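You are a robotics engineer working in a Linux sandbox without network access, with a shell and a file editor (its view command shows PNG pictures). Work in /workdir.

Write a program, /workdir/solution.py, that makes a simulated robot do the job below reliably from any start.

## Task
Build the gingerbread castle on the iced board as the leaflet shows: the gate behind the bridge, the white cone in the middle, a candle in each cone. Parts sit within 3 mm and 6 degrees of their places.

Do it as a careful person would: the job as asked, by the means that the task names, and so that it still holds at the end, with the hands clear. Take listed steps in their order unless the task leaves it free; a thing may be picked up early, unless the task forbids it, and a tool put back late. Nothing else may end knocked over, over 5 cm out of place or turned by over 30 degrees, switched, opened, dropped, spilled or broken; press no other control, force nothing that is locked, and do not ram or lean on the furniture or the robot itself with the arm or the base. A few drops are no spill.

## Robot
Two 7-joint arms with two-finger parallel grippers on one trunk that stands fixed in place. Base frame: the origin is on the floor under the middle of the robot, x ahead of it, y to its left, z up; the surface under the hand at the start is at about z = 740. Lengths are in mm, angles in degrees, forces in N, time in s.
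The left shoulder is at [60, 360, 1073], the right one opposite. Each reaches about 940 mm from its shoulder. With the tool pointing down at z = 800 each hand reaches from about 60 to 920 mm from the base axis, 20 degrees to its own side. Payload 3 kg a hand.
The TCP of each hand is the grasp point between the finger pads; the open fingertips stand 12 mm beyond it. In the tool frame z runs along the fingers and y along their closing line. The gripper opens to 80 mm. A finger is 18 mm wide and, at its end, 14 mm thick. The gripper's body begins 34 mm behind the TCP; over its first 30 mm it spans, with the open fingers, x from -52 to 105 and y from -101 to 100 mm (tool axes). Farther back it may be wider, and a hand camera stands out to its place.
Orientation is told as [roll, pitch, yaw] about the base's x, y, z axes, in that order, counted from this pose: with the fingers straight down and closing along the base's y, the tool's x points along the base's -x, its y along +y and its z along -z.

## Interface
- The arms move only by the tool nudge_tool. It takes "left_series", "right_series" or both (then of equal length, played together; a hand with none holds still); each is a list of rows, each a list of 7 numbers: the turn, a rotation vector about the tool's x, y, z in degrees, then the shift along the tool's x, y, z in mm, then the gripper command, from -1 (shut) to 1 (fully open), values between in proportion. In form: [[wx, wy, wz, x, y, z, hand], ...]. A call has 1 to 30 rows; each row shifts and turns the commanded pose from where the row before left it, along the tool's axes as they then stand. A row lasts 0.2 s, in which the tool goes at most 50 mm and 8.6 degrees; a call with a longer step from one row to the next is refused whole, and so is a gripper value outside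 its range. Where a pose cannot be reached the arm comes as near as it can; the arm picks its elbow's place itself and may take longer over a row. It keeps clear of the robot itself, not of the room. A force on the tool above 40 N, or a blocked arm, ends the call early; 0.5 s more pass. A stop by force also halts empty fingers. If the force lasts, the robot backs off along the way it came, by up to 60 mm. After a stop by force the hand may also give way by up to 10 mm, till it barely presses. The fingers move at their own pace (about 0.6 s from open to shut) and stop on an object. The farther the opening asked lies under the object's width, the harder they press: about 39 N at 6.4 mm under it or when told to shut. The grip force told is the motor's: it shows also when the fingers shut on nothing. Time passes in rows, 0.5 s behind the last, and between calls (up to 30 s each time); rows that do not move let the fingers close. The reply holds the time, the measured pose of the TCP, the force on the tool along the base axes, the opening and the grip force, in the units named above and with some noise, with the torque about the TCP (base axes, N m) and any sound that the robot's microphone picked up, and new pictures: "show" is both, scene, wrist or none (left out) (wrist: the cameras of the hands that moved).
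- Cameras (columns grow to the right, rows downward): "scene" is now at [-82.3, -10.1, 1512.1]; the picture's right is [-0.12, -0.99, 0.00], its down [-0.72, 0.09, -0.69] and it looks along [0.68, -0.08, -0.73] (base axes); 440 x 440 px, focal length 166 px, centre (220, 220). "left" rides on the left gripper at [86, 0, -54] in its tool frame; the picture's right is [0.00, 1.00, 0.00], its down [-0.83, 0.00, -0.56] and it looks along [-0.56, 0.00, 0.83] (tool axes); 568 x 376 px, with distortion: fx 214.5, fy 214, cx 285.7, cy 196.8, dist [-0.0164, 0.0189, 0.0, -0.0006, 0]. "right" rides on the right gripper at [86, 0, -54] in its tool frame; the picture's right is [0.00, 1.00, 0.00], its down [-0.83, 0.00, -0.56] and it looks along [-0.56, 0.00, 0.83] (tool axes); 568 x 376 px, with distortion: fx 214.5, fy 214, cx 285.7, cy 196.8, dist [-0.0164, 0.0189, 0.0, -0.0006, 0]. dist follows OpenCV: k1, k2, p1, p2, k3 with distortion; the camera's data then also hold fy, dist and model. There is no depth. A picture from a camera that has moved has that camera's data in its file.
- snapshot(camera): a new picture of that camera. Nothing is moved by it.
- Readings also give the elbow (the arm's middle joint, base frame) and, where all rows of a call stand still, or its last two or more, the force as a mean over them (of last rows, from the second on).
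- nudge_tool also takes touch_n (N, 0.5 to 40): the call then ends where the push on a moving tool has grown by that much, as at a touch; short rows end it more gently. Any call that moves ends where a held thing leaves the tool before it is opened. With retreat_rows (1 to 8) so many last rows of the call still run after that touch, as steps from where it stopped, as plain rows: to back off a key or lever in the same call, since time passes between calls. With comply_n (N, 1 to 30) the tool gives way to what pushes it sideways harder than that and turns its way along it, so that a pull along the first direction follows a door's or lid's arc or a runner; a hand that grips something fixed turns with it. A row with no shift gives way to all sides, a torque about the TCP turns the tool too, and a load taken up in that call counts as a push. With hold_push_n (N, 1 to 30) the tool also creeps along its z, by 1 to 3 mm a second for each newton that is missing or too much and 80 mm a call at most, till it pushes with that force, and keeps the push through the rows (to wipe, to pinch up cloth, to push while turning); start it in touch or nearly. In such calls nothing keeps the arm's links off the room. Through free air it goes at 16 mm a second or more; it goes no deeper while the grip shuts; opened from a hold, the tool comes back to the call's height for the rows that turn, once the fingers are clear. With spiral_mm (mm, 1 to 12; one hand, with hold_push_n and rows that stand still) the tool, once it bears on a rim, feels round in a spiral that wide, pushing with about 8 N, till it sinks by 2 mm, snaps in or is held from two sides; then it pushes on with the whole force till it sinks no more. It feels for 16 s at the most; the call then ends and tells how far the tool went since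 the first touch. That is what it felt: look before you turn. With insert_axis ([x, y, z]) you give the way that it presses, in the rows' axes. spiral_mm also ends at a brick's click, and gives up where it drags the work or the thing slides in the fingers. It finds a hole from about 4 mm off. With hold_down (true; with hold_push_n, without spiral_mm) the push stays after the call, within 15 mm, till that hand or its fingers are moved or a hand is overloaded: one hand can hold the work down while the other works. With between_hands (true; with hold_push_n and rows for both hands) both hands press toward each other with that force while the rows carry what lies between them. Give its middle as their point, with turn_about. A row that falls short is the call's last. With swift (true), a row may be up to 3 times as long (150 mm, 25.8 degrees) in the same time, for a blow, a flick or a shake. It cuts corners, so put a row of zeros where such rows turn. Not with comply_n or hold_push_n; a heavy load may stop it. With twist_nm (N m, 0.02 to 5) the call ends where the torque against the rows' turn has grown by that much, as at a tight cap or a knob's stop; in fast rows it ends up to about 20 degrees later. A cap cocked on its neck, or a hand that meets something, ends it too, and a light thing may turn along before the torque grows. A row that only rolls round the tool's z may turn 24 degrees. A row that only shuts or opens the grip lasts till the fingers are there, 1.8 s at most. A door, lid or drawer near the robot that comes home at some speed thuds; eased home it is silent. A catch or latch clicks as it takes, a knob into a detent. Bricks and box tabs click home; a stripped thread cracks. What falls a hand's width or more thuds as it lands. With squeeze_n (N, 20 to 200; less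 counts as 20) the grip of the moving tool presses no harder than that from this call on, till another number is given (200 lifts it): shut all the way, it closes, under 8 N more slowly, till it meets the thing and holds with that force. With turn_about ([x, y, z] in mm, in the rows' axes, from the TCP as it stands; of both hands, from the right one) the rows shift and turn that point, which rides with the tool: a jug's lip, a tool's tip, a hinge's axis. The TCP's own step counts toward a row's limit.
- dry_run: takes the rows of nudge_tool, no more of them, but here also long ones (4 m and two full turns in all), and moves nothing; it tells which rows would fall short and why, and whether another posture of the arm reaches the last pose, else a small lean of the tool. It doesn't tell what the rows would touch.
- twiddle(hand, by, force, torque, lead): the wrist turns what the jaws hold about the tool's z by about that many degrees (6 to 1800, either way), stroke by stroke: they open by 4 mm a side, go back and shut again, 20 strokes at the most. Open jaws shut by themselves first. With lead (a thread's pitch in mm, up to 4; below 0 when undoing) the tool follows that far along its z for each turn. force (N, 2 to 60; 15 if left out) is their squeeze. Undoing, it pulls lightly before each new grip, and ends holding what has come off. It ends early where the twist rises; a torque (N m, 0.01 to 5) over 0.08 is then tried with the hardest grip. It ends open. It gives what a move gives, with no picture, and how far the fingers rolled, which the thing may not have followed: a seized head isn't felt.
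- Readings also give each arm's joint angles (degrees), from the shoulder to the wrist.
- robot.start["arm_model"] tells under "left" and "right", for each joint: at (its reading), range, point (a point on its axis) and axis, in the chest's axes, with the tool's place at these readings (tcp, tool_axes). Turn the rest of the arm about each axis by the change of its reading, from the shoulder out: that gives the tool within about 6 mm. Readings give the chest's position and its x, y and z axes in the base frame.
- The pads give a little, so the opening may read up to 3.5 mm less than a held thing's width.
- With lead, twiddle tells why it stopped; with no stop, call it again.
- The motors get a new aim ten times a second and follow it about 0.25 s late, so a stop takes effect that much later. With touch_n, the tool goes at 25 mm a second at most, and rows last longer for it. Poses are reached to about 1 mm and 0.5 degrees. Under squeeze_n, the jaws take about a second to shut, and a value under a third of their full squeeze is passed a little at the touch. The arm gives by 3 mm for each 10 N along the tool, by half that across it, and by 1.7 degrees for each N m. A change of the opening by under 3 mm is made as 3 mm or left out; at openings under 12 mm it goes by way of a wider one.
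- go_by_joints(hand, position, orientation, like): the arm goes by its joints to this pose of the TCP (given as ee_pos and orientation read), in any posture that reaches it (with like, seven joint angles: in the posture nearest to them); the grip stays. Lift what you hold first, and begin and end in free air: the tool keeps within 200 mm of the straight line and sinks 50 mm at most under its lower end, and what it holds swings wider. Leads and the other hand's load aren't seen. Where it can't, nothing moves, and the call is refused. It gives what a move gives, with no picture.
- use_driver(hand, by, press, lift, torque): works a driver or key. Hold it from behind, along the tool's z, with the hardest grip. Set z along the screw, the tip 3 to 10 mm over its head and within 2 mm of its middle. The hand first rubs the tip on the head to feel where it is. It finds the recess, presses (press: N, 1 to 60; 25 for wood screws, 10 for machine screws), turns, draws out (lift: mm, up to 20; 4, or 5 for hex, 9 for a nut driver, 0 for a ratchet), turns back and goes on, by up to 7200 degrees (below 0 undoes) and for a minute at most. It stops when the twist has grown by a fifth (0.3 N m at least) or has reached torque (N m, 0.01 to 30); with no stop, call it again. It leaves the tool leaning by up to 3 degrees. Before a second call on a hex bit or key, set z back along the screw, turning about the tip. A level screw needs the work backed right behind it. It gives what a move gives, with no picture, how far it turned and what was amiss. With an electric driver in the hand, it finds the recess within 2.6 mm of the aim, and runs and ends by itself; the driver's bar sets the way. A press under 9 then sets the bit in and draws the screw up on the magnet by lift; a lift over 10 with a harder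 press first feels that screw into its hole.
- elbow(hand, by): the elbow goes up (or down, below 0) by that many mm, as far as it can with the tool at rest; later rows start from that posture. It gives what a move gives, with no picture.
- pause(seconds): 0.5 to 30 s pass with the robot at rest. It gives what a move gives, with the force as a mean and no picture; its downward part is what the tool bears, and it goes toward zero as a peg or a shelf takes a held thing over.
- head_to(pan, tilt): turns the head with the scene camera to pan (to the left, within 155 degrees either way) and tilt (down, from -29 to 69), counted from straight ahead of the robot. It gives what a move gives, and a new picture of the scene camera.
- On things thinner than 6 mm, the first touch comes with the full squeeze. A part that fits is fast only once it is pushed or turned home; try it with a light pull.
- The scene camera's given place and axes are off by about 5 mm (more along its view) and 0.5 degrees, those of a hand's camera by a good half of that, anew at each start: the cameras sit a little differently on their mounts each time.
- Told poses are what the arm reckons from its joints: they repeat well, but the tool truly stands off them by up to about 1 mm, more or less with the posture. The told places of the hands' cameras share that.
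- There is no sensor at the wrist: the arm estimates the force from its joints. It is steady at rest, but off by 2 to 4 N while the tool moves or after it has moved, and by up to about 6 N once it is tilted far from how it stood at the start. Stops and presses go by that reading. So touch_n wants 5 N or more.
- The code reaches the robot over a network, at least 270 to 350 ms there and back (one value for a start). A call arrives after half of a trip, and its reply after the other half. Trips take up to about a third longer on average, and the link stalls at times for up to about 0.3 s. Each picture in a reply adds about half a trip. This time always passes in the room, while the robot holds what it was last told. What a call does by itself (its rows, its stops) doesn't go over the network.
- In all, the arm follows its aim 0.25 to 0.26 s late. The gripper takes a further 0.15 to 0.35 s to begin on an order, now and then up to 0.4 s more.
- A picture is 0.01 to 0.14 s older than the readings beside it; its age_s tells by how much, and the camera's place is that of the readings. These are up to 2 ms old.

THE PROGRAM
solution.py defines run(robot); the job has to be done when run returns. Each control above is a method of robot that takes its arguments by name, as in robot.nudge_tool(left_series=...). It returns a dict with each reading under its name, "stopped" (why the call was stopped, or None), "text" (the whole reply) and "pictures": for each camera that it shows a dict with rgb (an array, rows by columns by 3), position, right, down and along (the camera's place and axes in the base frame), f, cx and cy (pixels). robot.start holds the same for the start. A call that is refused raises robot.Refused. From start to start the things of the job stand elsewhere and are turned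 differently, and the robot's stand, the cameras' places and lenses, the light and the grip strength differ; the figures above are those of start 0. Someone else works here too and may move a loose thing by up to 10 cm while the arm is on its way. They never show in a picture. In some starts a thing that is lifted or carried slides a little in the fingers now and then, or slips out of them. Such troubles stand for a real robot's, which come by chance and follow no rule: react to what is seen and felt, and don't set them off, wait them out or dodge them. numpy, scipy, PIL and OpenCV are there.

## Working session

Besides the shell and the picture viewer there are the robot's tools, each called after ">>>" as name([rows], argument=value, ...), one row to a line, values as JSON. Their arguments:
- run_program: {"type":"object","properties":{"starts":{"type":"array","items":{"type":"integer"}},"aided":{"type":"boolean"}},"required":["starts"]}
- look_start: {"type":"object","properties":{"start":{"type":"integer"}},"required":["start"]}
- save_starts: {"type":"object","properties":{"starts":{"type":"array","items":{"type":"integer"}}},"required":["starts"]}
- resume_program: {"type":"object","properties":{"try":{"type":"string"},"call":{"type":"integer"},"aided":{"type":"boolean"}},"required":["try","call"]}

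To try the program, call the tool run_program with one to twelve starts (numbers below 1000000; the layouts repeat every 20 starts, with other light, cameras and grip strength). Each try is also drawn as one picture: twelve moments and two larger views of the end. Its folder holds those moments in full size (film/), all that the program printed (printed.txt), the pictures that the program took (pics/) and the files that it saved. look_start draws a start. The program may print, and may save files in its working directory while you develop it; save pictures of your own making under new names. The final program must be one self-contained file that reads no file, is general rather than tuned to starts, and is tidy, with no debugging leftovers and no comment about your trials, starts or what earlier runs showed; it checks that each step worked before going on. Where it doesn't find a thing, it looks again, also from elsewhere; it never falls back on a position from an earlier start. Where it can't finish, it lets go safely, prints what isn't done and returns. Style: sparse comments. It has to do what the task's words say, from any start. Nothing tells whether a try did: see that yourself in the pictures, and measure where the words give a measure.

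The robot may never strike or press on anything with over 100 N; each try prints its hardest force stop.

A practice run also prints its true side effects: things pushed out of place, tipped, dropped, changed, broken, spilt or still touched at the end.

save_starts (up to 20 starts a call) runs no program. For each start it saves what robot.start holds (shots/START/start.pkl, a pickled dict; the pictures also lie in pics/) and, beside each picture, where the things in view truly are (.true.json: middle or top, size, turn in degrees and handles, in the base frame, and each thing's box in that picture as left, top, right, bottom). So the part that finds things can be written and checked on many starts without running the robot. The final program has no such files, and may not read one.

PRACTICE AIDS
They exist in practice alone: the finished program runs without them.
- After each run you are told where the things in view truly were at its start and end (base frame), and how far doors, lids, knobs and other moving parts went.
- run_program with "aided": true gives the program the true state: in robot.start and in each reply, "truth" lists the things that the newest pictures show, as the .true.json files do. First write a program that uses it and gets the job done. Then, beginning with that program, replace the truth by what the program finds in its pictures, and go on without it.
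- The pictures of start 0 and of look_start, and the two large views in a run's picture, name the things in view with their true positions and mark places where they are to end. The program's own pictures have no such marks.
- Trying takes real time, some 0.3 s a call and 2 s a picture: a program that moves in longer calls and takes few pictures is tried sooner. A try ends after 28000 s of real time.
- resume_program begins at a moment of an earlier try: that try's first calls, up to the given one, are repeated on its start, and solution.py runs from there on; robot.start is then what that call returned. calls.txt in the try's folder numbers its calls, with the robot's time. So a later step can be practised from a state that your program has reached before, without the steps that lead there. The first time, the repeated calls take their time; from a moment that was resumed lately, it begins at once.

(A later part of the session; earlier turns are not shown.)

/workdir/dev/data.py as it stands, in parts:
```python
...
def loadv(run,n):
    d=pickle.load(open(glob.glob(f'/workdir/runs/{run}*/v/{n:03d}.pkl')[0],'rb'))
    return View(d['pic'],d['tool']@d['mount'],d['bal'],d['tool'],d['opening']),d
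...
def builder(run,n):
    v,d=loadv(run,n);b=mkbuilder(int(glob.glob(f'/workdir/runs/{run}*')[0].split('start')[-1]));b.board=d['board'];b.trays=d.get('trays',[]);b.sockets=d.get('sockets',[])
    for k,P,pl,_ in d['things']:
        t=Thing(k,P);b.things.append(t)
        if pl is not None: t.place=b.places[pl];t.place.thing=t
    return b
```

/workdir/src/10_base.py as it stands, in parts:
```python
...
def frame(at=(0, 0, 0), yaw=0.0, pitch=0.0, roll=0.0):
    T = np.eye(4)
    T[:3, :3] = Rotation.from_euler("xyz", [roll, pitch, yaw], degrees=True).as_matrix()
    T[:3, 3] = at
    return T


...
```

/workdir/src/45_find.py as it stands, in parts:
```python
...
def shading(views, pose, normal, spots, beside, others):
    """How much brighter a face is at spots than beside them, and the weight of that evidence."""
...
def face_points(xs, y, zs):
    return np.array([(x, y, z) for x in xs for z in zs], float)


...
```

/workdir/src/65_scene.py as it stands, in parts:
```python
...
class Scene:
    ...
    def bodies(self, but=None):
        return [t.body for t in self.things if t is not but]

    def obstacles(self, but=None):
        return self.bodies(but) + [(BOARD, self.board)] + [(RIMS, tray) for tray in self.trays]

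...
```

```bash
cd /workdir && cat src/70_build.py dev/hook.py; cat dev/err.py; cat dev/data.py
```

```text
# ---------------------------------------------------------------- the job

HELD = (0.5, 0.4, 0.4, 0.4, 0.6, 0.5)
SLID = (1.5, 0.4, 3, 0.4, 4, 0.5)
NUDGES = [(0, 0), (0, 0), (0, 1.2), (0, -1.2), (1.2, 0), (-1.2, 0), (1.3, 1.3), (-1.3, -1.3), (1.3, -1.3), (-1.3, 1.3)]


class Builder(Scene):
    def __init__(self, robot):
        super().__init__(robot)
        self.failures = collections.Counter()
        self.job = None

    def burden(self, arm, thing, grasp):
        return 3 * max(0, self.failures[arm, thing.kind, grasp] - 1) + 0.5 * arm.parked

    def rests(self, thing, near):
        """Free poses on the trays where a part can be left, the nearest first."""
        part = PARTS[thing.kind]
        if part.socket:
            poses, room = [pose for kind, pose in self.sockets if PARTS[kind].socket == part.socket], 3
        else:
            yaws = [0] if part.symmetry > 4 else range(0, 360 // part.symmetry, 45)
            plain = [tray for tray in self.trays if all(np.linalg.norm((tray - p)[:3, 3]) > 200 for _, p in self.sockets)]
            spots = list(itertools.product(np.linspace(-114, 114, 7), np.linspace(-90, 90, 7), [TRAY - TABLE]))
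            poses, room = [tray @ frame(spot, yaw) for tray in plain for spot in spots for yaw in yaws], 25
        poses.sort(key=lambda pose: np.linalg.norm((pose - near)[:3, 3]))
        return (pose for pose in poses if gap_between(thing.shape, pose, self.bodies(thing), room) >= room)

    def plan_direct(self, things, target):
        best = Transfer(np.inf)
        for thing in things:
            plan = plan_transfer(self.arms, thing, [target], self.obstacles(thing), self.burden, best.cost)
            best = plan if plan.arm else best
        return best

    def plan_relay(self, things, target, onward):
        """A transfer to a free spot of a tray; with onward, one from where the part can be taken to target."""
        best = Transfer(np.inf)
        for thing in things:
            others = self.obstacles(thing)
            for rest in itertools.islice(self.rests(thing, target), 96):
                more = 0.0
                if onward:
                    more = plan_transfer(self.arms, Thing(thing.kind, rest), [target], others, self.burden, best.cost).cost
                first = plan_transfer(self.arms, thing, [rest], others, self.burden, best.cost - more) if more < best.cost else best
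                if first.cost + more < best.cost:
                    best = dataclasses.replace(first, cost=first.cost + more)
                if best.cost < 6:
                    return best
        return best

    def plan(self, place):
        """A transfer that the arm can follow: to the place, or to a tray where that has to come first."""
        target = self.board @ place.pose
        things = self.in_the_way(place)[:1] or [t for t in self.loose if t.kind == place.kind]
        fitting = things[0].kind == place.kind
        for _ in range(12):
            plan = self.plan_direct(things if fitting else [], target)
            plan.place = place
            if plan.cost > (100 if PARTS[place.kind].socket else 30):
                relay = self.plan_relay(things, target, fitting)
                plan = relay if relay.cost + 15 < plan.cost else plan
            if not plan.arm:
                break
            self.make_way(plan.arm)
            ends = [[shifted(s.tool, UP * 130), s.tool, shifted(s.tool, UP * 130)] for s in (plan.pick, plan.put)]
            if plan.arm.can_follow(ends[0] + ends[1]):
                return plan
            self.failures[plan.arm, plan.thing.kind, plan.grasp] += 6
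        raise Trouble(f"there is no way to bring a {place.kind} to its place")

    def confirm(self, thing, view):
        near = self.refit([view], thing, (0.5, 0.5, 0.5, 0.02, 0.02, 0.7), (3, 2))
        wide = self.refit([view], thing, (3, 3, 0.6, 0.02, 0.02, 1.5), (8, 4, 2.5, 2))
        fit = wide if wide.share > near.share + 0.1 else near
        if fit.extent > 12:
            if fit.share < 0.25:
                self.lose(thing)
                raise Trouble(f"the {thing.kind} is not where it was")
            thing.pose = fit.pose

    def expect_all(self, view, but=None):
        for gone in self.review([view], but):
            raise Trouble(f"a {gone.kind} is not where it was")

    def pick(self, plan):
        arm, thing, part = plan.arm, plan.thing, PARTS[plan.thing.kind]
        thing.pose, grasp = plan.pick.pose, part.grasps[plan.grasp]
        self.rise(arm)
        arm.asked = part.before
        clear = max(thing.top + 32, *(t.top + 22 for t in self.loose))
        self.travel(arm, at_height(thing.pose @ grasp, clear))
        view = arm.look()
        self.confirm(thing, view)
        self.expect_all(view, thing)
        goal = thing.pose @ grasp
        if not arm.reach(at_height(goal, clear - 10), goal):
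            arm.move(at_height(arm.tool, clear), pace=15)
            self.lose(thing)
            raise Trouble(f"the hand met something on its way to the {thing.kind}")
        self.confirm(thing, arm.look())
        off = untwist(inverse(arm.tool) @ thing.pose @ grasp)
        if np.linalg.norm(off[:3]) > 4:
            raise Trouble(f"the {thing.kind} is not between the fingers")
        arm.set_opening(0)
        if abs(arm.opening - part.width + 1) > 3:
            arm.set_opening(part.before)
            self.lose(thing)
            raise Trouble(f"the {thing.kind} was not gripped")
        arm.load, arm.hold = thing, twist(off * (1, 0, 1, 0, 1, 0)) @ inverse(grasp)
        arm.move(shifted(arm.tool, UP * 20), pace=8)

    def follow_load(self, arm, view):
        """Finds how the load sits in the hand; it may have slid down between the fingers."""
        thing, about = arm.load, frame(arm.tool[:3, 3], arm.angles(arm.tool)[2])

        def fit_at(drop, sigma, reaches):
            return Fit([view], [(thing.shape, shifted(thing.pose, -UP * drop))], sigma, self.obstacles(thing), reaches, about)
        fit = fit_at(0, HELD, (3, 2))
        if fit.share < 0.75:
            slid = max((fit_at(drop, SLID, (6, 3, 2)) for drop in range(-6, 34, 3)), key=lambda fit: fit.share)
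            if slid.share > max(0.6, fit.share + 0.15):
                fit, thing.pose, arm.hold = slid, slid.pose, inverse(arm.tool) @ slid.pose
        if fit.share < 0.2 and presence([view], *thing.body, [])[0] < 0.6:
            raise Trouble(f"the {thing.kind} is not seen in the hand")

    def align(self, arm, target, place, height):
        """Holds the load at about that height over its target, and gives the target as last seen."""
        on_board = inverse(self.board) @ target
        for _ in range(6):
            view = arm.look()
            self.follow_load(arm, view)
            if place:
                self.follow_board([view])
                target = self.board @ on_board
            off = untwist(inverse(target) @ arm.load.pose)
            beside = np.linalg.norm(off[:2])
            if abs(off[2] - height) < 8 and beside < 2 and np.linalg.norm(off[3:]) < 1.5:
                return target
            goal = shifted(target, UP * height) @ inverse(arm.hold)
            if beside > 20:
                self.travel(arm, goal, short=True)
                continue
            way = [at_height(goal, max(goal[2, 3], arm.tool[2, 3]))] * int(beside > 4)
            way += [shifted(goal, UP * 20)] * int(off[2] > height + 30)
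            if way:
                arm.move(*way, pace=25)
            if not arm.reach(goal):
                arm.move(shifted(arm.tool, UP * 20), pace=8)
        raise Trouble(f"the {arm.load.kind} does not come to rest over its place")

    def lower(self, arm, target, entry):
        """Lowers the load into its seat, as far as the hand has room, and tells whether it got there."""
        thing, part = arm.load, PARTS[arm.load.kind]
        seated = target @ inverse(arm.hold)
        short, gap = room_for(seated, part.after, self.obstacles(thing), part.slack)
        if gap < 1:
            raise Trouble(f"the hand has no room to set the {thing.kind} in")
        goal = shifted(seated, UP * (short or -1.5))
        if arm.reach(shifted(seated, UP * (entry + 5))):
            arm.move(shifted(seated, UP * (entry + 2.5)), pace=5)
            for force in part.pushes:
                last = shifted(goal, UP * max(0, arm.tool[2, 3] - goal[2, 3] - 1))
                arm.feel(last, goal, force=force, pace=2 if entry < 20 else 4)
                if (arm.tool - seated)[2, 3] < short + part.leeway:
                    return True
        arm.move(at_height(arm.tool, max(seated[2, 3] + entry + 12, arm.tool[2, 3] + 8)), pace=8)
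        return False

    def put(self, arm, target, place=None):
        thing, part = arm.load, PARTS[arm.load.kind]
        entry = part.entry if place else part.socket
        self.travel(arm, shifted(target, UP * (entry + 14)) @ inverse(arm.hold), short=True)
        for _ in range(6):
            target = self.align(arm, target, place, entry + 12)
            nudge = NUDGES[self.failures[place or thing] % len(NUDGES)]
            self.failures[place or thing] += 1
            if self.lower(arm, target @ frame((*nudge, 0)), entry):
                break
        else:
            raise Trouble(f"the {thing.kind} does not go in")
        arm.load, thing.pose, thing.place = None, target, place
        if place:
            place.thing = thing
            self.unchecked.append(place)
        arm.set_opening(part.after)
        arm.move(shifted(arm.tool, UP * 12), at_height(arm.tool, max(thing.top + 32, arm.tool[2, 3] + 20)), pace=15)
        view = arm.look()
        if place:
            self.follow_board([view])
            place.close_ups = [view] * (thing.kind == "bridge")
        self.expect_all(view)

    def set_aside(self, arm):
        """Leaves the load on a tray."""
        thing, part = arm.load, PARTS[arm.load.kind]
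        best = Stance(np.inf)
        for rest in itertools.islice(self.rests(thing, thing.pose), 200):
            other = stance(arm, part, rest, inverse(arm.hold), part.after, self.obstacles(thing), part.slack, best.cost)
            best = other if other.cost < best.cost else best
        if best.pose is None:
            raise Trouble(f"there is no room to set the {thing.kind} down")
        self.put(arm, best.pose)

    def free_hands(self, once_more):
        for arm in self.arms:
            thing, arm.load = arm.load, None
            if thing:
                arm.set_opening(0)
                if arm.opening < 2.5:
                    self.lose(thing)
                    continue
                arm.load, place = thing, self.job.place
                if once_more and place:
                    self.put(arm, self.board @ self.job.seat, place)
                else:
                    self.set_aside(arm)

    def in_the_way(self, place):
        return [t for t in self.loose if gap_between(SHAPES[place.kind], self.board @ place.pose, [t.body]) < 5]

    def next_place(self):
        def order(place):
            x, _, z = (self.board @ place.pose)[:3, 3]
            return place.step, round(z - self.board[2, 3], -1), not self.in_the_way(place), -x
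        return min((p for p in self.places if not p.thing), key=order, default=None)

    def work(self):
        """Sets the parts in, and looks the castle over after each step of the leaflet."""
        while (place := self.next_place()) or self.unchecked:
            if self.unchecked and (not place or place.step > self.unchecked[-1].step):
                self.inspect()
            elif self.lacking() - self.unfound or not any(t.kind == place.kind for t in self.loose):
                self.find_lacking()
            else:
                self.job = self.plan(place)
                self.job.seat = inverse(self.board) @ self.job.put.pose
                self.pick(self.job)
                self.put(self.job.arm, self.job.put.pose, self.job.place)
                self.job = None

    def build(self):
        setbacks = collections.Counter()
        while sum(setbacks.values()) < 30 and max(setbacks.values(), default=0) < 5:
            try:
                self.get_to_know()
                self.free_hands(self.job is not None and self.job.setbacks < 2)
                return self.work()
            except Trouble as trouble:
                print(f"Setback: {trouble}.")
                setbacks[str(trouble), sum(p.thing is not None for p in self.places)] += 1
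                if self.job:
                    self.job.setbacks += 1
                    self.failures[self.job.arm, self.job.thing.kind, self.job.grasp] += 1

    def finish(self):
        """Leaves the hands empty and clear, and says what is not done."""
        with contextlib.suppress(Trouble):
            self.free_hands(False)
        for arm in self.arms if self.room else ():
            with contextlib.suppress(Trouble):
                if arm.load:
                    arm.feel(at_height(arm.tool, TABLE), pace=5, force=8)
                    part, arm.load = PARTS[arm.load.kind], None
                    arm.set_opening(part.after)
                self.park(arm)
        missing = collections.Counter(p.kind for p in self.places if not p.thing)
        if missing:
            print("Not done, not in place:", ", ".join(f"{n} x {kind}" for kind, n in missing.items()))
        else:
            print("The castle is built" + (", but its last parts are not checked." if self.unchecked else "."))


def run(robot):
    builder = Builder(robot)
    builder.build()
    builder.finish()


# ================================================================ development logging
import resource, pickle, time, os, traceback
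np.set_printoptions(precision=1, suppress=True, linewidth=200)
_LOG = open('log.txt', 'w'); _N = [0, 0]; _B = []; _LAST = {}
def say(*a): print(*a, file=_LOG, flush=True)
def _truth(kind, at):
    names = {'keep': 'big ginger', 'tower': 'grooved', 'panel': 'panel', 'bridge': 'bridge', 'pink cone': 'pink', 'white cone': 'white', 'candle': 'candle', 'board': 'board'}
    ts = [t for t in _LAST.get('truth') or [] if names[kind] in t['name']]
    if not ts: return ''
    t = min(ts, key=lambda t: np.linalg.norm(np.array(t['centre']) - at))
    return 'T(d%s yaw%g tilt%g)' % (np.array(t['centre']) - at, t['yaw'], t['tilt'])
_send = Arm.send
class _Spy:
    def __init__(s, r): s._r = r; s.n = 0
    def __getattr__(s, k):
        f = getattr(s._r, k)
        if k in ('start', 'Refused'): return f
        def g(**a):
            s.n += 1; r = f(**a); _LAST['raw'] = r; return r
        return g
def send(self, rows, **o):
    try: r = _send(self, rows, **o); _N[0] += 1
    except Trouble:
        r = _LAST['raw']; say('    SLIP call', self.robot.n, self.tool[:3, 3], np.array(self.angles(self.tool)[:3]), 't=%.0f' % r['clock'], r['stopped'], [l for l in r['text'].split('\n') if 'sound' in l.lower()]); raise
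    if r.get('truth') and o.get('show'): _LAST['truth'] = r['truth']
    _LAST['r'] = r
    extra = [l for l in r['text'].split('\n') if any(w in l.lower() for w in ('sound', 'hear', 'short', 'reach', 'thud'))]
    if r['stopped'] or extra: say('    stop', self.name, str(r['stopped']).split('; the commanded')[0].replace('the force on the tool changed by as much as was asked','touch'), extra, r[self.name + '_ft_force'], 't=%.0f' % r['clock'], self.tool[:3, 3], 'open', self.opening)
    return r
Arm.send = send
_look = Arm.look
def look(self):
    v = _look(self); _N[1] += 1; b = _B[0]; r = _LAST['r']
    os.makedirs('v', exist_ok=True)
    pickle.dump(dict(pic=r['pictures'][self.name], arm=self.name, tool=self.tool, mount=self.mount, bal=self.balance, opening=self.opening, board=b.board, truth=r.get('truth'), trays=b.trays, sockets=b.sockets,
                     things=[(t.kind, t.pose, b.places.index(t.place) if t.place else None, t is self.load) for t in b.things], clock=r['clock']), open('v/%03d.pkl' % _N[1], 'wb'))
    say('  look', _N[1], self.name, self.tool[:3, 3], np.array(self.angles(self.tool)[:3]), 'open %.1f t=%.0f' % (self.opening, r['clock']), 'elb', np.array(r[self.name + '_elbow']).round())
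    return v
Arm.look = look
_fit = Fit.__init__; _QUIET = [0]
def fit(self, views, bodies, *a, **k):
    _fit(self, views, bodies, *a, **k); shape = bodies[0][0]
    if not _QUIET[0]:
        kind = 'board' if shape is BOARD else [n for n, s in SHAPES.items() if s is shape][0].replace('wall', 'panel').replace('gate', 'panel')
        at = apply(self.pose, shape.middle + ((0, 0, -6) if kind == 'board' else 0))
        say('      fit', kind, self.shift, 'q%.2f n%d' % (self.share, self.extent), 'sd', self.doubt, _truth(kind, at), *(['lens', untwist(self.lens)] if k.get('lens_sigma') else []))
Fit.__init__ = fit
_search = Builder.search
def search(self, *a, **k):
    _QUIET[0] += 1; t = time.process_time()
    try: r = _search(self, *a, **k)
    finally: _QUIET[0] -= 1
    say('  search %.1fs' % (time.process_time() - t), [(t.kind, *map(int, t.pose[:3, 3]), int(heading(t.pose[:, 0])), int(tilt(t.pose))) for t in r[0]], 'unsure', [t.kind for t in r[1]])
    return r
Builder.search = search
_review = Builder.review
def review(self, *a, **k):
    _QUIET[0] += 1
    try: r = _review(self, *a, **k)
    finally: _QUIET[0] -= 1
    if r: say('  GONE', [(t.kind, t.pose[:3, 3]) for t in r])
    return r
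Builder.review = review
_plan = Builder.plan
def save(b):
    os.makedirs('s', exist_ok=True)
    pickle.dump(dict(board=b.board, room=vars(b.room), sites=b.sites, trays=b.trays, traces=b.traces, arms=[(a.mount, a.balance, a.asked) for a in b.arms],
        things=[(t.kind, t.pose, b.places.index(t.place) if t.place else None) for t in b.things], sockets=b.sockets), open('s/%07.1f.pkl' % _LAST['r']['clock'], 'wb'))
_move = Arm.move
def move(self, *path, **k):
    _move(self, *path, **k)
    if k.get('pace') == 5: say('    near err', (self.tool - path[-1])[:3, 3], untwist(inverse(path[-1]) @ self.tool)[3:])
Arm.move = move
def plan(self, place):
    t = time.process_time(); save(self); p = _plan(self, place); d = p.place
    say('PLAN', self.places.index(place), place.kind, p.arm.name, 'direct' if d else 'RELAY', 'cost %.1f' % p.cost, 'grasp', p.grasp, np.array(p.arm.angles(p.pick.tool)[1:3]), np.array(p.arm.angles(p.put.tool)[1:3]), 'short %.1f' % p.put.short, '%.1fs' % (time.process_time() - t))
    return p
Builder.plan = plan
_feel = Arm.feel
def feel(self, *path, **k):
    r = _feel(self, *path, **k); say('    feel', r, 'err', (self.tool - path[-1])[:3, 3], untwist(inverse(path[-1]) @ self.tool)[3:], 'F', _LAST['r'][self.name + '_ft_force']); return r
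Arm.feel = feel
_fl = Builder.follow_load
def fl(self, arm, view):
    h = arm.hold; _QUIET[0] += 1
    try: _fl(self, arm, view)
    finally: _QUIET[0] -= 1
    if h is not arm.hold: say('    SLID', arm.load.kind, untwist(inverse(h) @ arm.hold))
    Fit([view], [arm.load.body], HELD, self.obstacles(arm.load), (3, 2))
Builder.follow_load = fl
_vf = Builder.verify
def vf(self, thing, views, marks):
    P, pl = thing.pose, thing.place; _QUIET[0] += 1
    try: r = _vf(self, thing, views, marks)
    finally: _QUIET[0] -= 1
    if not thing.place: say('  ASKEW', self.places.index(pl), thing.kind, untwist(inverse(P) @ thing.pose), _truth(thing.kind.replace('wall', 'panel').replace('gate', 'panel'), apply(P, thing.shape.middle)))
    return r
Builder.verify = vf
_sp = Builder.search_places
def sp(self, views):
    n = len(self.things); _QUIET[0] += 1
    try: _sp(self, views)
    finally: _QUIET[0] -= 1
    for t in self.things[n:]: say('  ADOPT', t.kind, t.pose[:3, 3], t.place is not None)
Builder.search_places = sp
_tr = Trouble.__init__
def tr(self, *a): say('TROUBLE', *a, 'call', _B[0].robot.n); _tr(self, *a)
Trouble.__init__ = tr
_init = Builder.__init__
def init(self, robot): _init(self, _Spy(robot)); _B.append(self)
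Builder.__init__ = init
_run = run
def run(robot):
    try: _run(robot)
    except Exception: say(traceback.format_exc()); print(traceback.format_exc()[-600:])
    print('calls', _N, 'clock', _LAST['r']['clock'], 'cpu %.0f' % time.process_time(), 'MB', resource.getrusage(resource.RUSAGE_SELF).ru_maxrss // 1024)
# true errors of the placed parts, from the truth in the saved looks (aided runs)
exec(open('/workdir/dev/data.py').read())
def final_errors(run):
    fs=sorted(glob.glob(f'/workdir/runs/{run}/v/*.pkl'));pls=leaflet();got={};B=None
    for f in fs[::-1][:45]:
        T=pickle.load(open(f,'rb'))['truth'] or []
        for t in T:
            if KIND.get(t['name'])=='board' and B is None: B=frame([*t['centre'][:2],758],t['yaw'])@frame([0,22,0])
        if B is None: continue
        for t in T:
            k=KIND.get(t['name'])
            for j,p in enumerate(pls):
                if p.kind!=k or j in got: continue
                H={'keep':113,'tower':93,'wall':66,'gate':66,'bridge':16,'candle':56}.get(k,50)
                e=apply(inverse(B@p.pose),t['centre'])-(0,0,H/2);sym=PARTS[k].symmetry
                if np.linalg.norm(e)<25: got[j]=(e,0 if sym>4 else (t['yaw']-heading((B@p.pose)[:,0])+180/sym)%(360/sym)-180/sym,t['tilt'])
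    return pls,got
if __name__=='__main__':
  for run in sorted(r.split('/')[-1] for a in sys.argv[1:] if a[0]!='-' for r in glob.glob(f'/workdir/runs/{a}*')):
    pls,got=final_errors(run)
    if '-v' in sys.argv:
        print(run)
        for j in sorted(got): print('  ',j,pls[j].kind,got[j][0].round(1),'yaw %.0f tilt %g'%got[j][1:])
    else: print(run,' '.join('%s%s'%(p.kind[0].upper() if j in(0,5,9,14) else '',('%.1f'%np.linalg.norm(got[j][0])+('/%d'%max(abs(got[j][1]),got[j][2]) if max(abs(got[j][1]),got[j][2])>2.5 else '')) if j in got else '?') for j,p in enumerate(pls)))
import sys,glob,pickle,re,numpy as np
for f in sorted(glob.glob('/workdir/src/[0-9]*.py')): exec(compile(open(f).read(),f,'exec'))
from PIL import Image
NOM=np.eye(4);NOM[:3,:3]=np.array([[0,1,0],[-.8272,0,-.562],[-.562,0,.8272]]).T;NOM[:3,3]=[86,0,-54]
KIND={'big gingerbread tower':'keep','grooved gingerbread tower':'tower','gingerbread gate panel':'gate','gingerbread window panel':'wall','chocolate bridge':'bridge','pink wafer cone':'pink cone','white wafer cone':'white cone','birthday candle':'candle','iced cake board':'board'}
def toolof(r,h):
    a=r[h+'_orientation'];return frame(r[h+'_ee_pos'],a[2],a[1],a[0])@TOOL_DOWN
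def truthof(L):
    T={}
    for l in L:
        for t in l[2].get('truth',[]): T[(t['name'],tuple(t['centre']))]=t
    out=[]
    for t in T.values():
        k=KIND[t['name']];P=frame([*t['centre'][:2],t['foot_top_z'][0]],t['yaw'])
        if k=='board': P=at_height(P,758)@frame([0,22,0])
        out.append((k,P))
    return out
def shape(k): return BOARD if k=='board' else SHAPES[k]
PAL={'green':(0,120,0),'icing':(0,110,0),'blue':(0,80,255),'crust':(255,60,0),'wafer':(220,200,0),'pink':(255,0,200),'cocoa':(0,200,200),'white':(90,90,90),'window':(0,0,255)}
def classpic(v): return np.clip(sum(v.maps[k][...,None]*np.array(c) for k,c in PAL.items()),0,255).astype(np.uint8)
def montage(ims,cols,out='/workdir/dev/a.png',sc=1,rot=True):
    ims=[cv2.resize(np.ascontiguousarray(i[::-1,::-1] if rot else i).astype(np.uint8),None,fx=sc,fy=sc,interpolation=cv2.INTER_CUBIC) for i in ims]
    h=max(i.shape[0] for i in ims);w=max(i.shape[1] for i in ims);W=np.zeros((h*-(-len(ims)//cols),w*cols,3),np.uint8)
    for k,i in enumerate(ims): W[k//cols*h:k//cols*h+i.shape[0],k%cols*w:k%cols*w+i.shape[1]]=i
    Image.fromarray(W).save(out)
def loadrun(d): return pickle.load(open(f'/workdir/runs/{d}/log.pkl','rb'))
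def viewof(l,mount=NOM,bal=NEUTRAL):
    n,c,r,last=l;tool=toolof(last,c);return View(r['pictures'][c],tool@mount,bal,tool,last[c+'_opening'])
def greenbal(vs):
    x=np.vstack([v.rgb[v.maps['icing']>.9] for v in vs]);return np.median(chroma(x),axis=1)-GREEN,np.median(x.mean(1))
np.set_printoptions(precision=2,suppress=True,linewidth=200)
def draw(v,items,S=3):
    im=cv2.resize(v.rgb.astype(np.uint8),None,fx=S,fy=S,interpolation=cv2.INTER_CUBIC)
    for i,(sh,P) in enumerate(items):
        p,n,c,s=outline(v,sh,P,v.hand+[o for j,o in enumerate(items) if j!=i]);px=v.project(p);g,cl=find_edges(v,px,n,c,2)
        for q,gg,cc in zip(px,g,cl): cv2.circle(im,tuple(((q+.5)*S-.5).round().astype(int)),1,(0,255,255) if cc>.3 and abs(gg)<.7 else (255,255,0) if cc>.3 else (255,0,255),-1)
    return im
def calibrate(L,h,T,sel=('cal',)):
    vs=[viewof(l) for l in L if l[1]==h and l[0] in sel];bal=greenbal(vs)
    for v in vs:v.set_balance(bal)
    B=[P for k,P in T if k=='board'][0]
    f=Fit(vs,[(BOARD,B)],(20,20,.3,.05,.05,5),[],reaches=(10,10,6,4,2.5,2,2),lens_sigma=(4,4,6,.7,.7,.7))
    return f,bal,vs,B
def sub(f,a,b):
    f='/workdir/src/'+f if '/' not in f else f
    s=open(f).read();assert s.count(a)==1,(f,a,s.count(a));open(f,'w').write(s.replace(a,b))
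def loadv(run,n):
    d=pickle.load(open(glob.glob(f'/workdir/runs/{run}*/v/{n:03d}.pkl')[0],'rb'))
    return View(d['pic'],d['tool']@d['mount'],d['bal'],d['tool'],d['opening']),d
def itemsof(d): return [(SHAPES[k],P) for k,P,_,_ in d['things']]+[(BOARD,d['board'])]
class _R:
    class Refused(Exception): pass
def mkbuilder(start):
    r=_R();r.start=pickle.load(open(f'/workdir/shots/{start%20}/start.pkl','rb'));b=Builder(r);b.find_board();return b
def builder(run,n):
    v,d=loadv(run,n);b=mkbuilder(int(glob.glob(f'/workdir/runs/{run}*')[0].split('start')[-1]));b.board=d['board'];b.trays=d.get('trays',[]);b.sockets=d.get('sockets',[])
    for k,P,pl,_ in d['things']:
        t=Thing(k,P);b.things.append(t)
        if pl is not None: t.place=b.places[pl];t.place.thing=t
    return b
```

```bash
cd /workdir && python3 dev/err.py 016; for r in runs/016*; do echo $r; grep -E "TROUBLE|SLID|SLIP|ASKEW|GONE|ADOPT" $r/log.txt | cut -c1-170; done
```

```text
016_start100 K0.5 0.9 1.5 0.8 1.1 G1.7 1.1 1.0 1.5 B1.3 0.4 1.4 0.5 1.0 W1.4 0.4 1.3 0.5 1.0 0.1
016_start101 K0.6 1.3 0.5 0.8 0.9 G0.4 1.1 0.5 0.6 B0.1 0.6 0.2 1.0 0.7 W? 1.2 0.8 ? 0.7 ?
016_start102 K1.8 0.7 1.3 0.7 0.5 G1.8 0.7 1.4 0.7 B0.8 0.6 1.0 1.4 1.0 W? ? 1.0 ? 1.0 1.1
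016_start104 K1.2 1.9 1.2 0.6 1.2 G1.2 1.2 0.4 1.3 B0.8 1.0 0.6 1.2 1.1 W? ? 0.6 1.2 1.8 ?
016_start105 K0.9 0.7 0.6 1.4 0.8 G1.4 0.5 0.9 1.1 B1.0 0.9 1.5 0.1 0.6 W20.0 ? 1.3 0.1 0.6 ?
016_start106 K1.8 1.0 1.0 1.2 2.3 G0.5 0.6 0.8 1.8 B1.4 1.6 0.9 1.9 2.2 W20.1 1.6 ? 1.1 2.2 1.7
016_start107 K0.6 1.0 0.8 0.9 1.0 G0.4 1.1 1.1 0.8 B1.1 1.0 0.6 0.9 0.1 W? 1.0 ? 1.2 1.0 ?
016_start108 K1.2 1.0 0.8 0.7 0.5 G1.2 1.0 1.3 1.4 B? ? ? ? ? W? ? ? ? ? ?
016_start113 K1.1 0.9 0.8 0.7 1.1 G0.3 0.4 0.6 0.7 B? ? ? ? ? W? ? ? ? ? ?
016_start114 K0.9 0.7 0.8 0.9 0.9 G0.3 0.4 0.7 0.8 B12.0/3 ? ? ? ? W? ? ? ? ? ?
016_start117 K0.6 1.1 0.8 1.2 1.0 G0.7 0.6 1.3 0.4 B0.8 1.0 0.6 0.7 0.3 W? 0.8 0.6 0.7 ? ?
016_start119 K0.8 0.8 1.2 0.6 0.7 G0.0 1.4 0.2 0.7 B0.5 0.4 1.0 1.3 1.5 W1.1 0.6 ? 1.3 0.5 ?
runs/016_start100
TROUBLE the wall is not where it was call 197
    SLID candle [ -1.5   0.1 -14.    0.    1.5   0. ]
runs/016_start101
runs/016_start102
TROUBLE the bridge is not where it was call 249
    SLID bridge [ 0.   0.8 -1.7  2.8  0.  -0. ]
runs/016_start104
runs/016_start105
    SLID candle [ 0.9  0.   1.1  0.  -1.  -0. ]
runs/016_start106
runs/016_start107
runs/016_start108
  ASKEW 5 wall [0. 0. 0. 0. 0. 0.] T(d[ 0.  -1.2  0.3] yaw-96 tilt0)
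TROUBLE not sitting right: gate call 245
  ADOPT gate [554.9 -10.8 757.8] True
TROUBLE there is no way to bring a bridge to its place call 257
TROUBLE there is no way to bring a bridge to its place call 257
TROUBLE there is no way to bring a bridge to its place call 257
TROUBLE there is no way to bring a bridge to its place call 257
TROUBLE there is no way to bring a bridge to its place call 257
runs/016_start113
    SLID tower [  0.1  -0.4 -12.9  -0.   -0.1   0.1]
TROUBLE the wall has slipped out of the hand call 162
    SLIP call 162 [ 619.2 -359.2  881.3] [ 0.  -0.3 89.4] t=345 stopped in row 4 (right hand): the held thing left the tool; the commanded pose is now the measured one []
  ASKEW 5 wall [0. 0. 0. 0. 0. 0.] T(d[ 0.3 -0.4 -0.3] yaw-96 tilt0)
TROUBLE not sitting right: gate call 262
  ADOPT gate [583.7 -28.6 758.4] True
TROUBLE there is no way to bring a bridge to its place call 274
TROUBLE there is no way to bring a bridge to its place call 274
TROUBLE there is no way to bring a bridge to its place call 274
TROUBLE there is no way to bring a bridge to its place call 274
TROUBLE there is no way to bring a bridge to its place call 274
runs/016_start114
    SLID tower [  0.    0.3 -21.1   0.4  -0.1   0. ]
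TROUBLE the bridge does not go in call 335
TROUBLE the bridge does not go in call 383
TROUBLE the bridge is not seen in the hand call 388
TROUBLE the bridge is not seen in the hand call 392
TROUBLE the bridge is not seen in the hand call 395
TROUBLE the bridge is not seen in the hand call 398
TROUBLE the bridge is not seen in the hand call 401
TROUBLE the bridge is not seen in the hand call 404
runs/016_start117
runs/016_start119
TROUBLE the bridge is not where it was call 252
```

```bash
cd /workdir && cat > dev/t.py <<'EOF'
exec(open('/workdir/dev/data.py').read())
def val(views,pose,others):
    spots, beside = face_points((-4, 4), 3, range(20, 37, 2)), face_points((-21, 21), 3, range(24, 41, 2))
    faces = [shading(views, pose @ frame(yaw=yaw), (0, 1, 0), beside, beside * (1.65, 1, 1), others) for yaw in (0, 180)]
    arch = [shading(views, pose @ frame(yaw=yaw), (0, 1, 0), spots, beside * (1.65, 1, 1), others) for yaw in (0, 180)]
    (w, weight), (a, _) = np.sum(faces, 0), np.sum(arch, 0)
    return '%.2f/%.1f'%(w+a,weight)
for r in sorted(glob.glob('/workdir/runs/016*')):
    run=r.split('/')[-1];L=open(r+'/log.txt').read().split('\n');looks=[];out=[]
    for i,l in enumerate(L):
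        if l.startswith('  look'): looks.append(int(l.split()[1]))
        if l.startswith('  search') and "'wall'" in l and len(out)==0:
            vs=[loadv(run,n)[0] for n in looks[-3:]];b=builder(run,looks[-1]+5)
            out.append([t.kind[0]+val(vs,t.pose,b.bodies(t)) for t in b.things if t.kind in('wall','gate')])
        if l.startswith('PLAN 9') and len(out)==1:
            vs=[loadv(run,n)[0] for n in looks[-3:]];b=builder(run,looks[-1])
            out.append([t.kind[0]+val(vs,t.pose,b.obstacles(t)) for t in b.things if t.kind in('wall','gate')])
    print(run[-3:],out)
EOF
python3 dev/t.py
```

```text
100 [['g-0.45/1.1', 'w0.11/0.9', 'w0.11/0.9', 'w0.08/0.5'], ['g-0.00/0.3', 'w0.11/0.4', 'w0.17/0.5', 'w0.02/0.1']]
101 [['w0.17/1.1', 'w0.16/0.6', 'w0.07/0.4', 'g-0.28/0.8'], ['w0.16/0.4', 'w0.09/0.4', 'w0.00/0.0', 'g-0.00/0.2']]
102 [['w0.16/0.6', 'w0.16/1.1', 'g-0.27/0.8', 'w0.08/0.4'], ['w0.15/0.4', 'w0.11/0.4', 'g-0.00/0.2', 'w-0.00/0.0']]
104 [['w0.14/1.0', 'g-0.38/0.9', 'w0.06/0.4', 'w0.09/0.6'], ['w0.19/0.5', 'g0.02/0.3', 'w0.05/0.1', 'w0.08/0.4']]
105 [['g-0.41/1.1', 'w0.07/0.4', 'w0.14/1.0', 'w0.12/0.8'], ['g0.01/0.3', 'w0.05/0.1', 'w0.13/0.3', 'w0.10/0.3']]
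106 [['w0.08/0.4', 'w0.14/1.0', 'g-0.37/0.9', 'w0.09/0.6'], ['w0.11/0.3', 'w0.06/0.2', 'g0.00/0.3', 'w0.18/0.4']]
107 [['w0.12/1.0', 'g-0.34/0.9', 'w0.09/0.6', 'w0.06/0.4'], ['w0.15/0.5', 'g0.02/0.3', 'w0.01/0.0', 'w0.07/0.4']]
108 [['w0.14/1.0', 'w0.13/0.5', 'w0.06/0.4', 'g-0.31/0.8']]
113 [['w0.07/0.4', 'g-0.37/1.0', 'w0.14/1.0', 'w0.10/0.6']]
114 [['w0.17/0.7', 'w0.07/0.4', 'w0.17/1.0', 'g-0.21/0.8'], ['w0.04/0.1', 'w0.11/0.3', 'w0.14/0.4', 'g-0.01/0.3']]
117 [['g-0.39/1.0', 'w0.13/1.0', 'w0.07/0.4', 'w0.10/0.7'], ['g-0.01/0.3', 'w0.04/0.1', 'w0.11/0.3', 'w0.11/0.3']]
119 [['g-0.39/1.1', 'w0.18/1.0', 'w0.14/0.8', 'w0.11/0.6'], ['g0.00/0.3', 'w0.02/0.1', 'w0.08/0.3', 'w0.09/0.3']]
```

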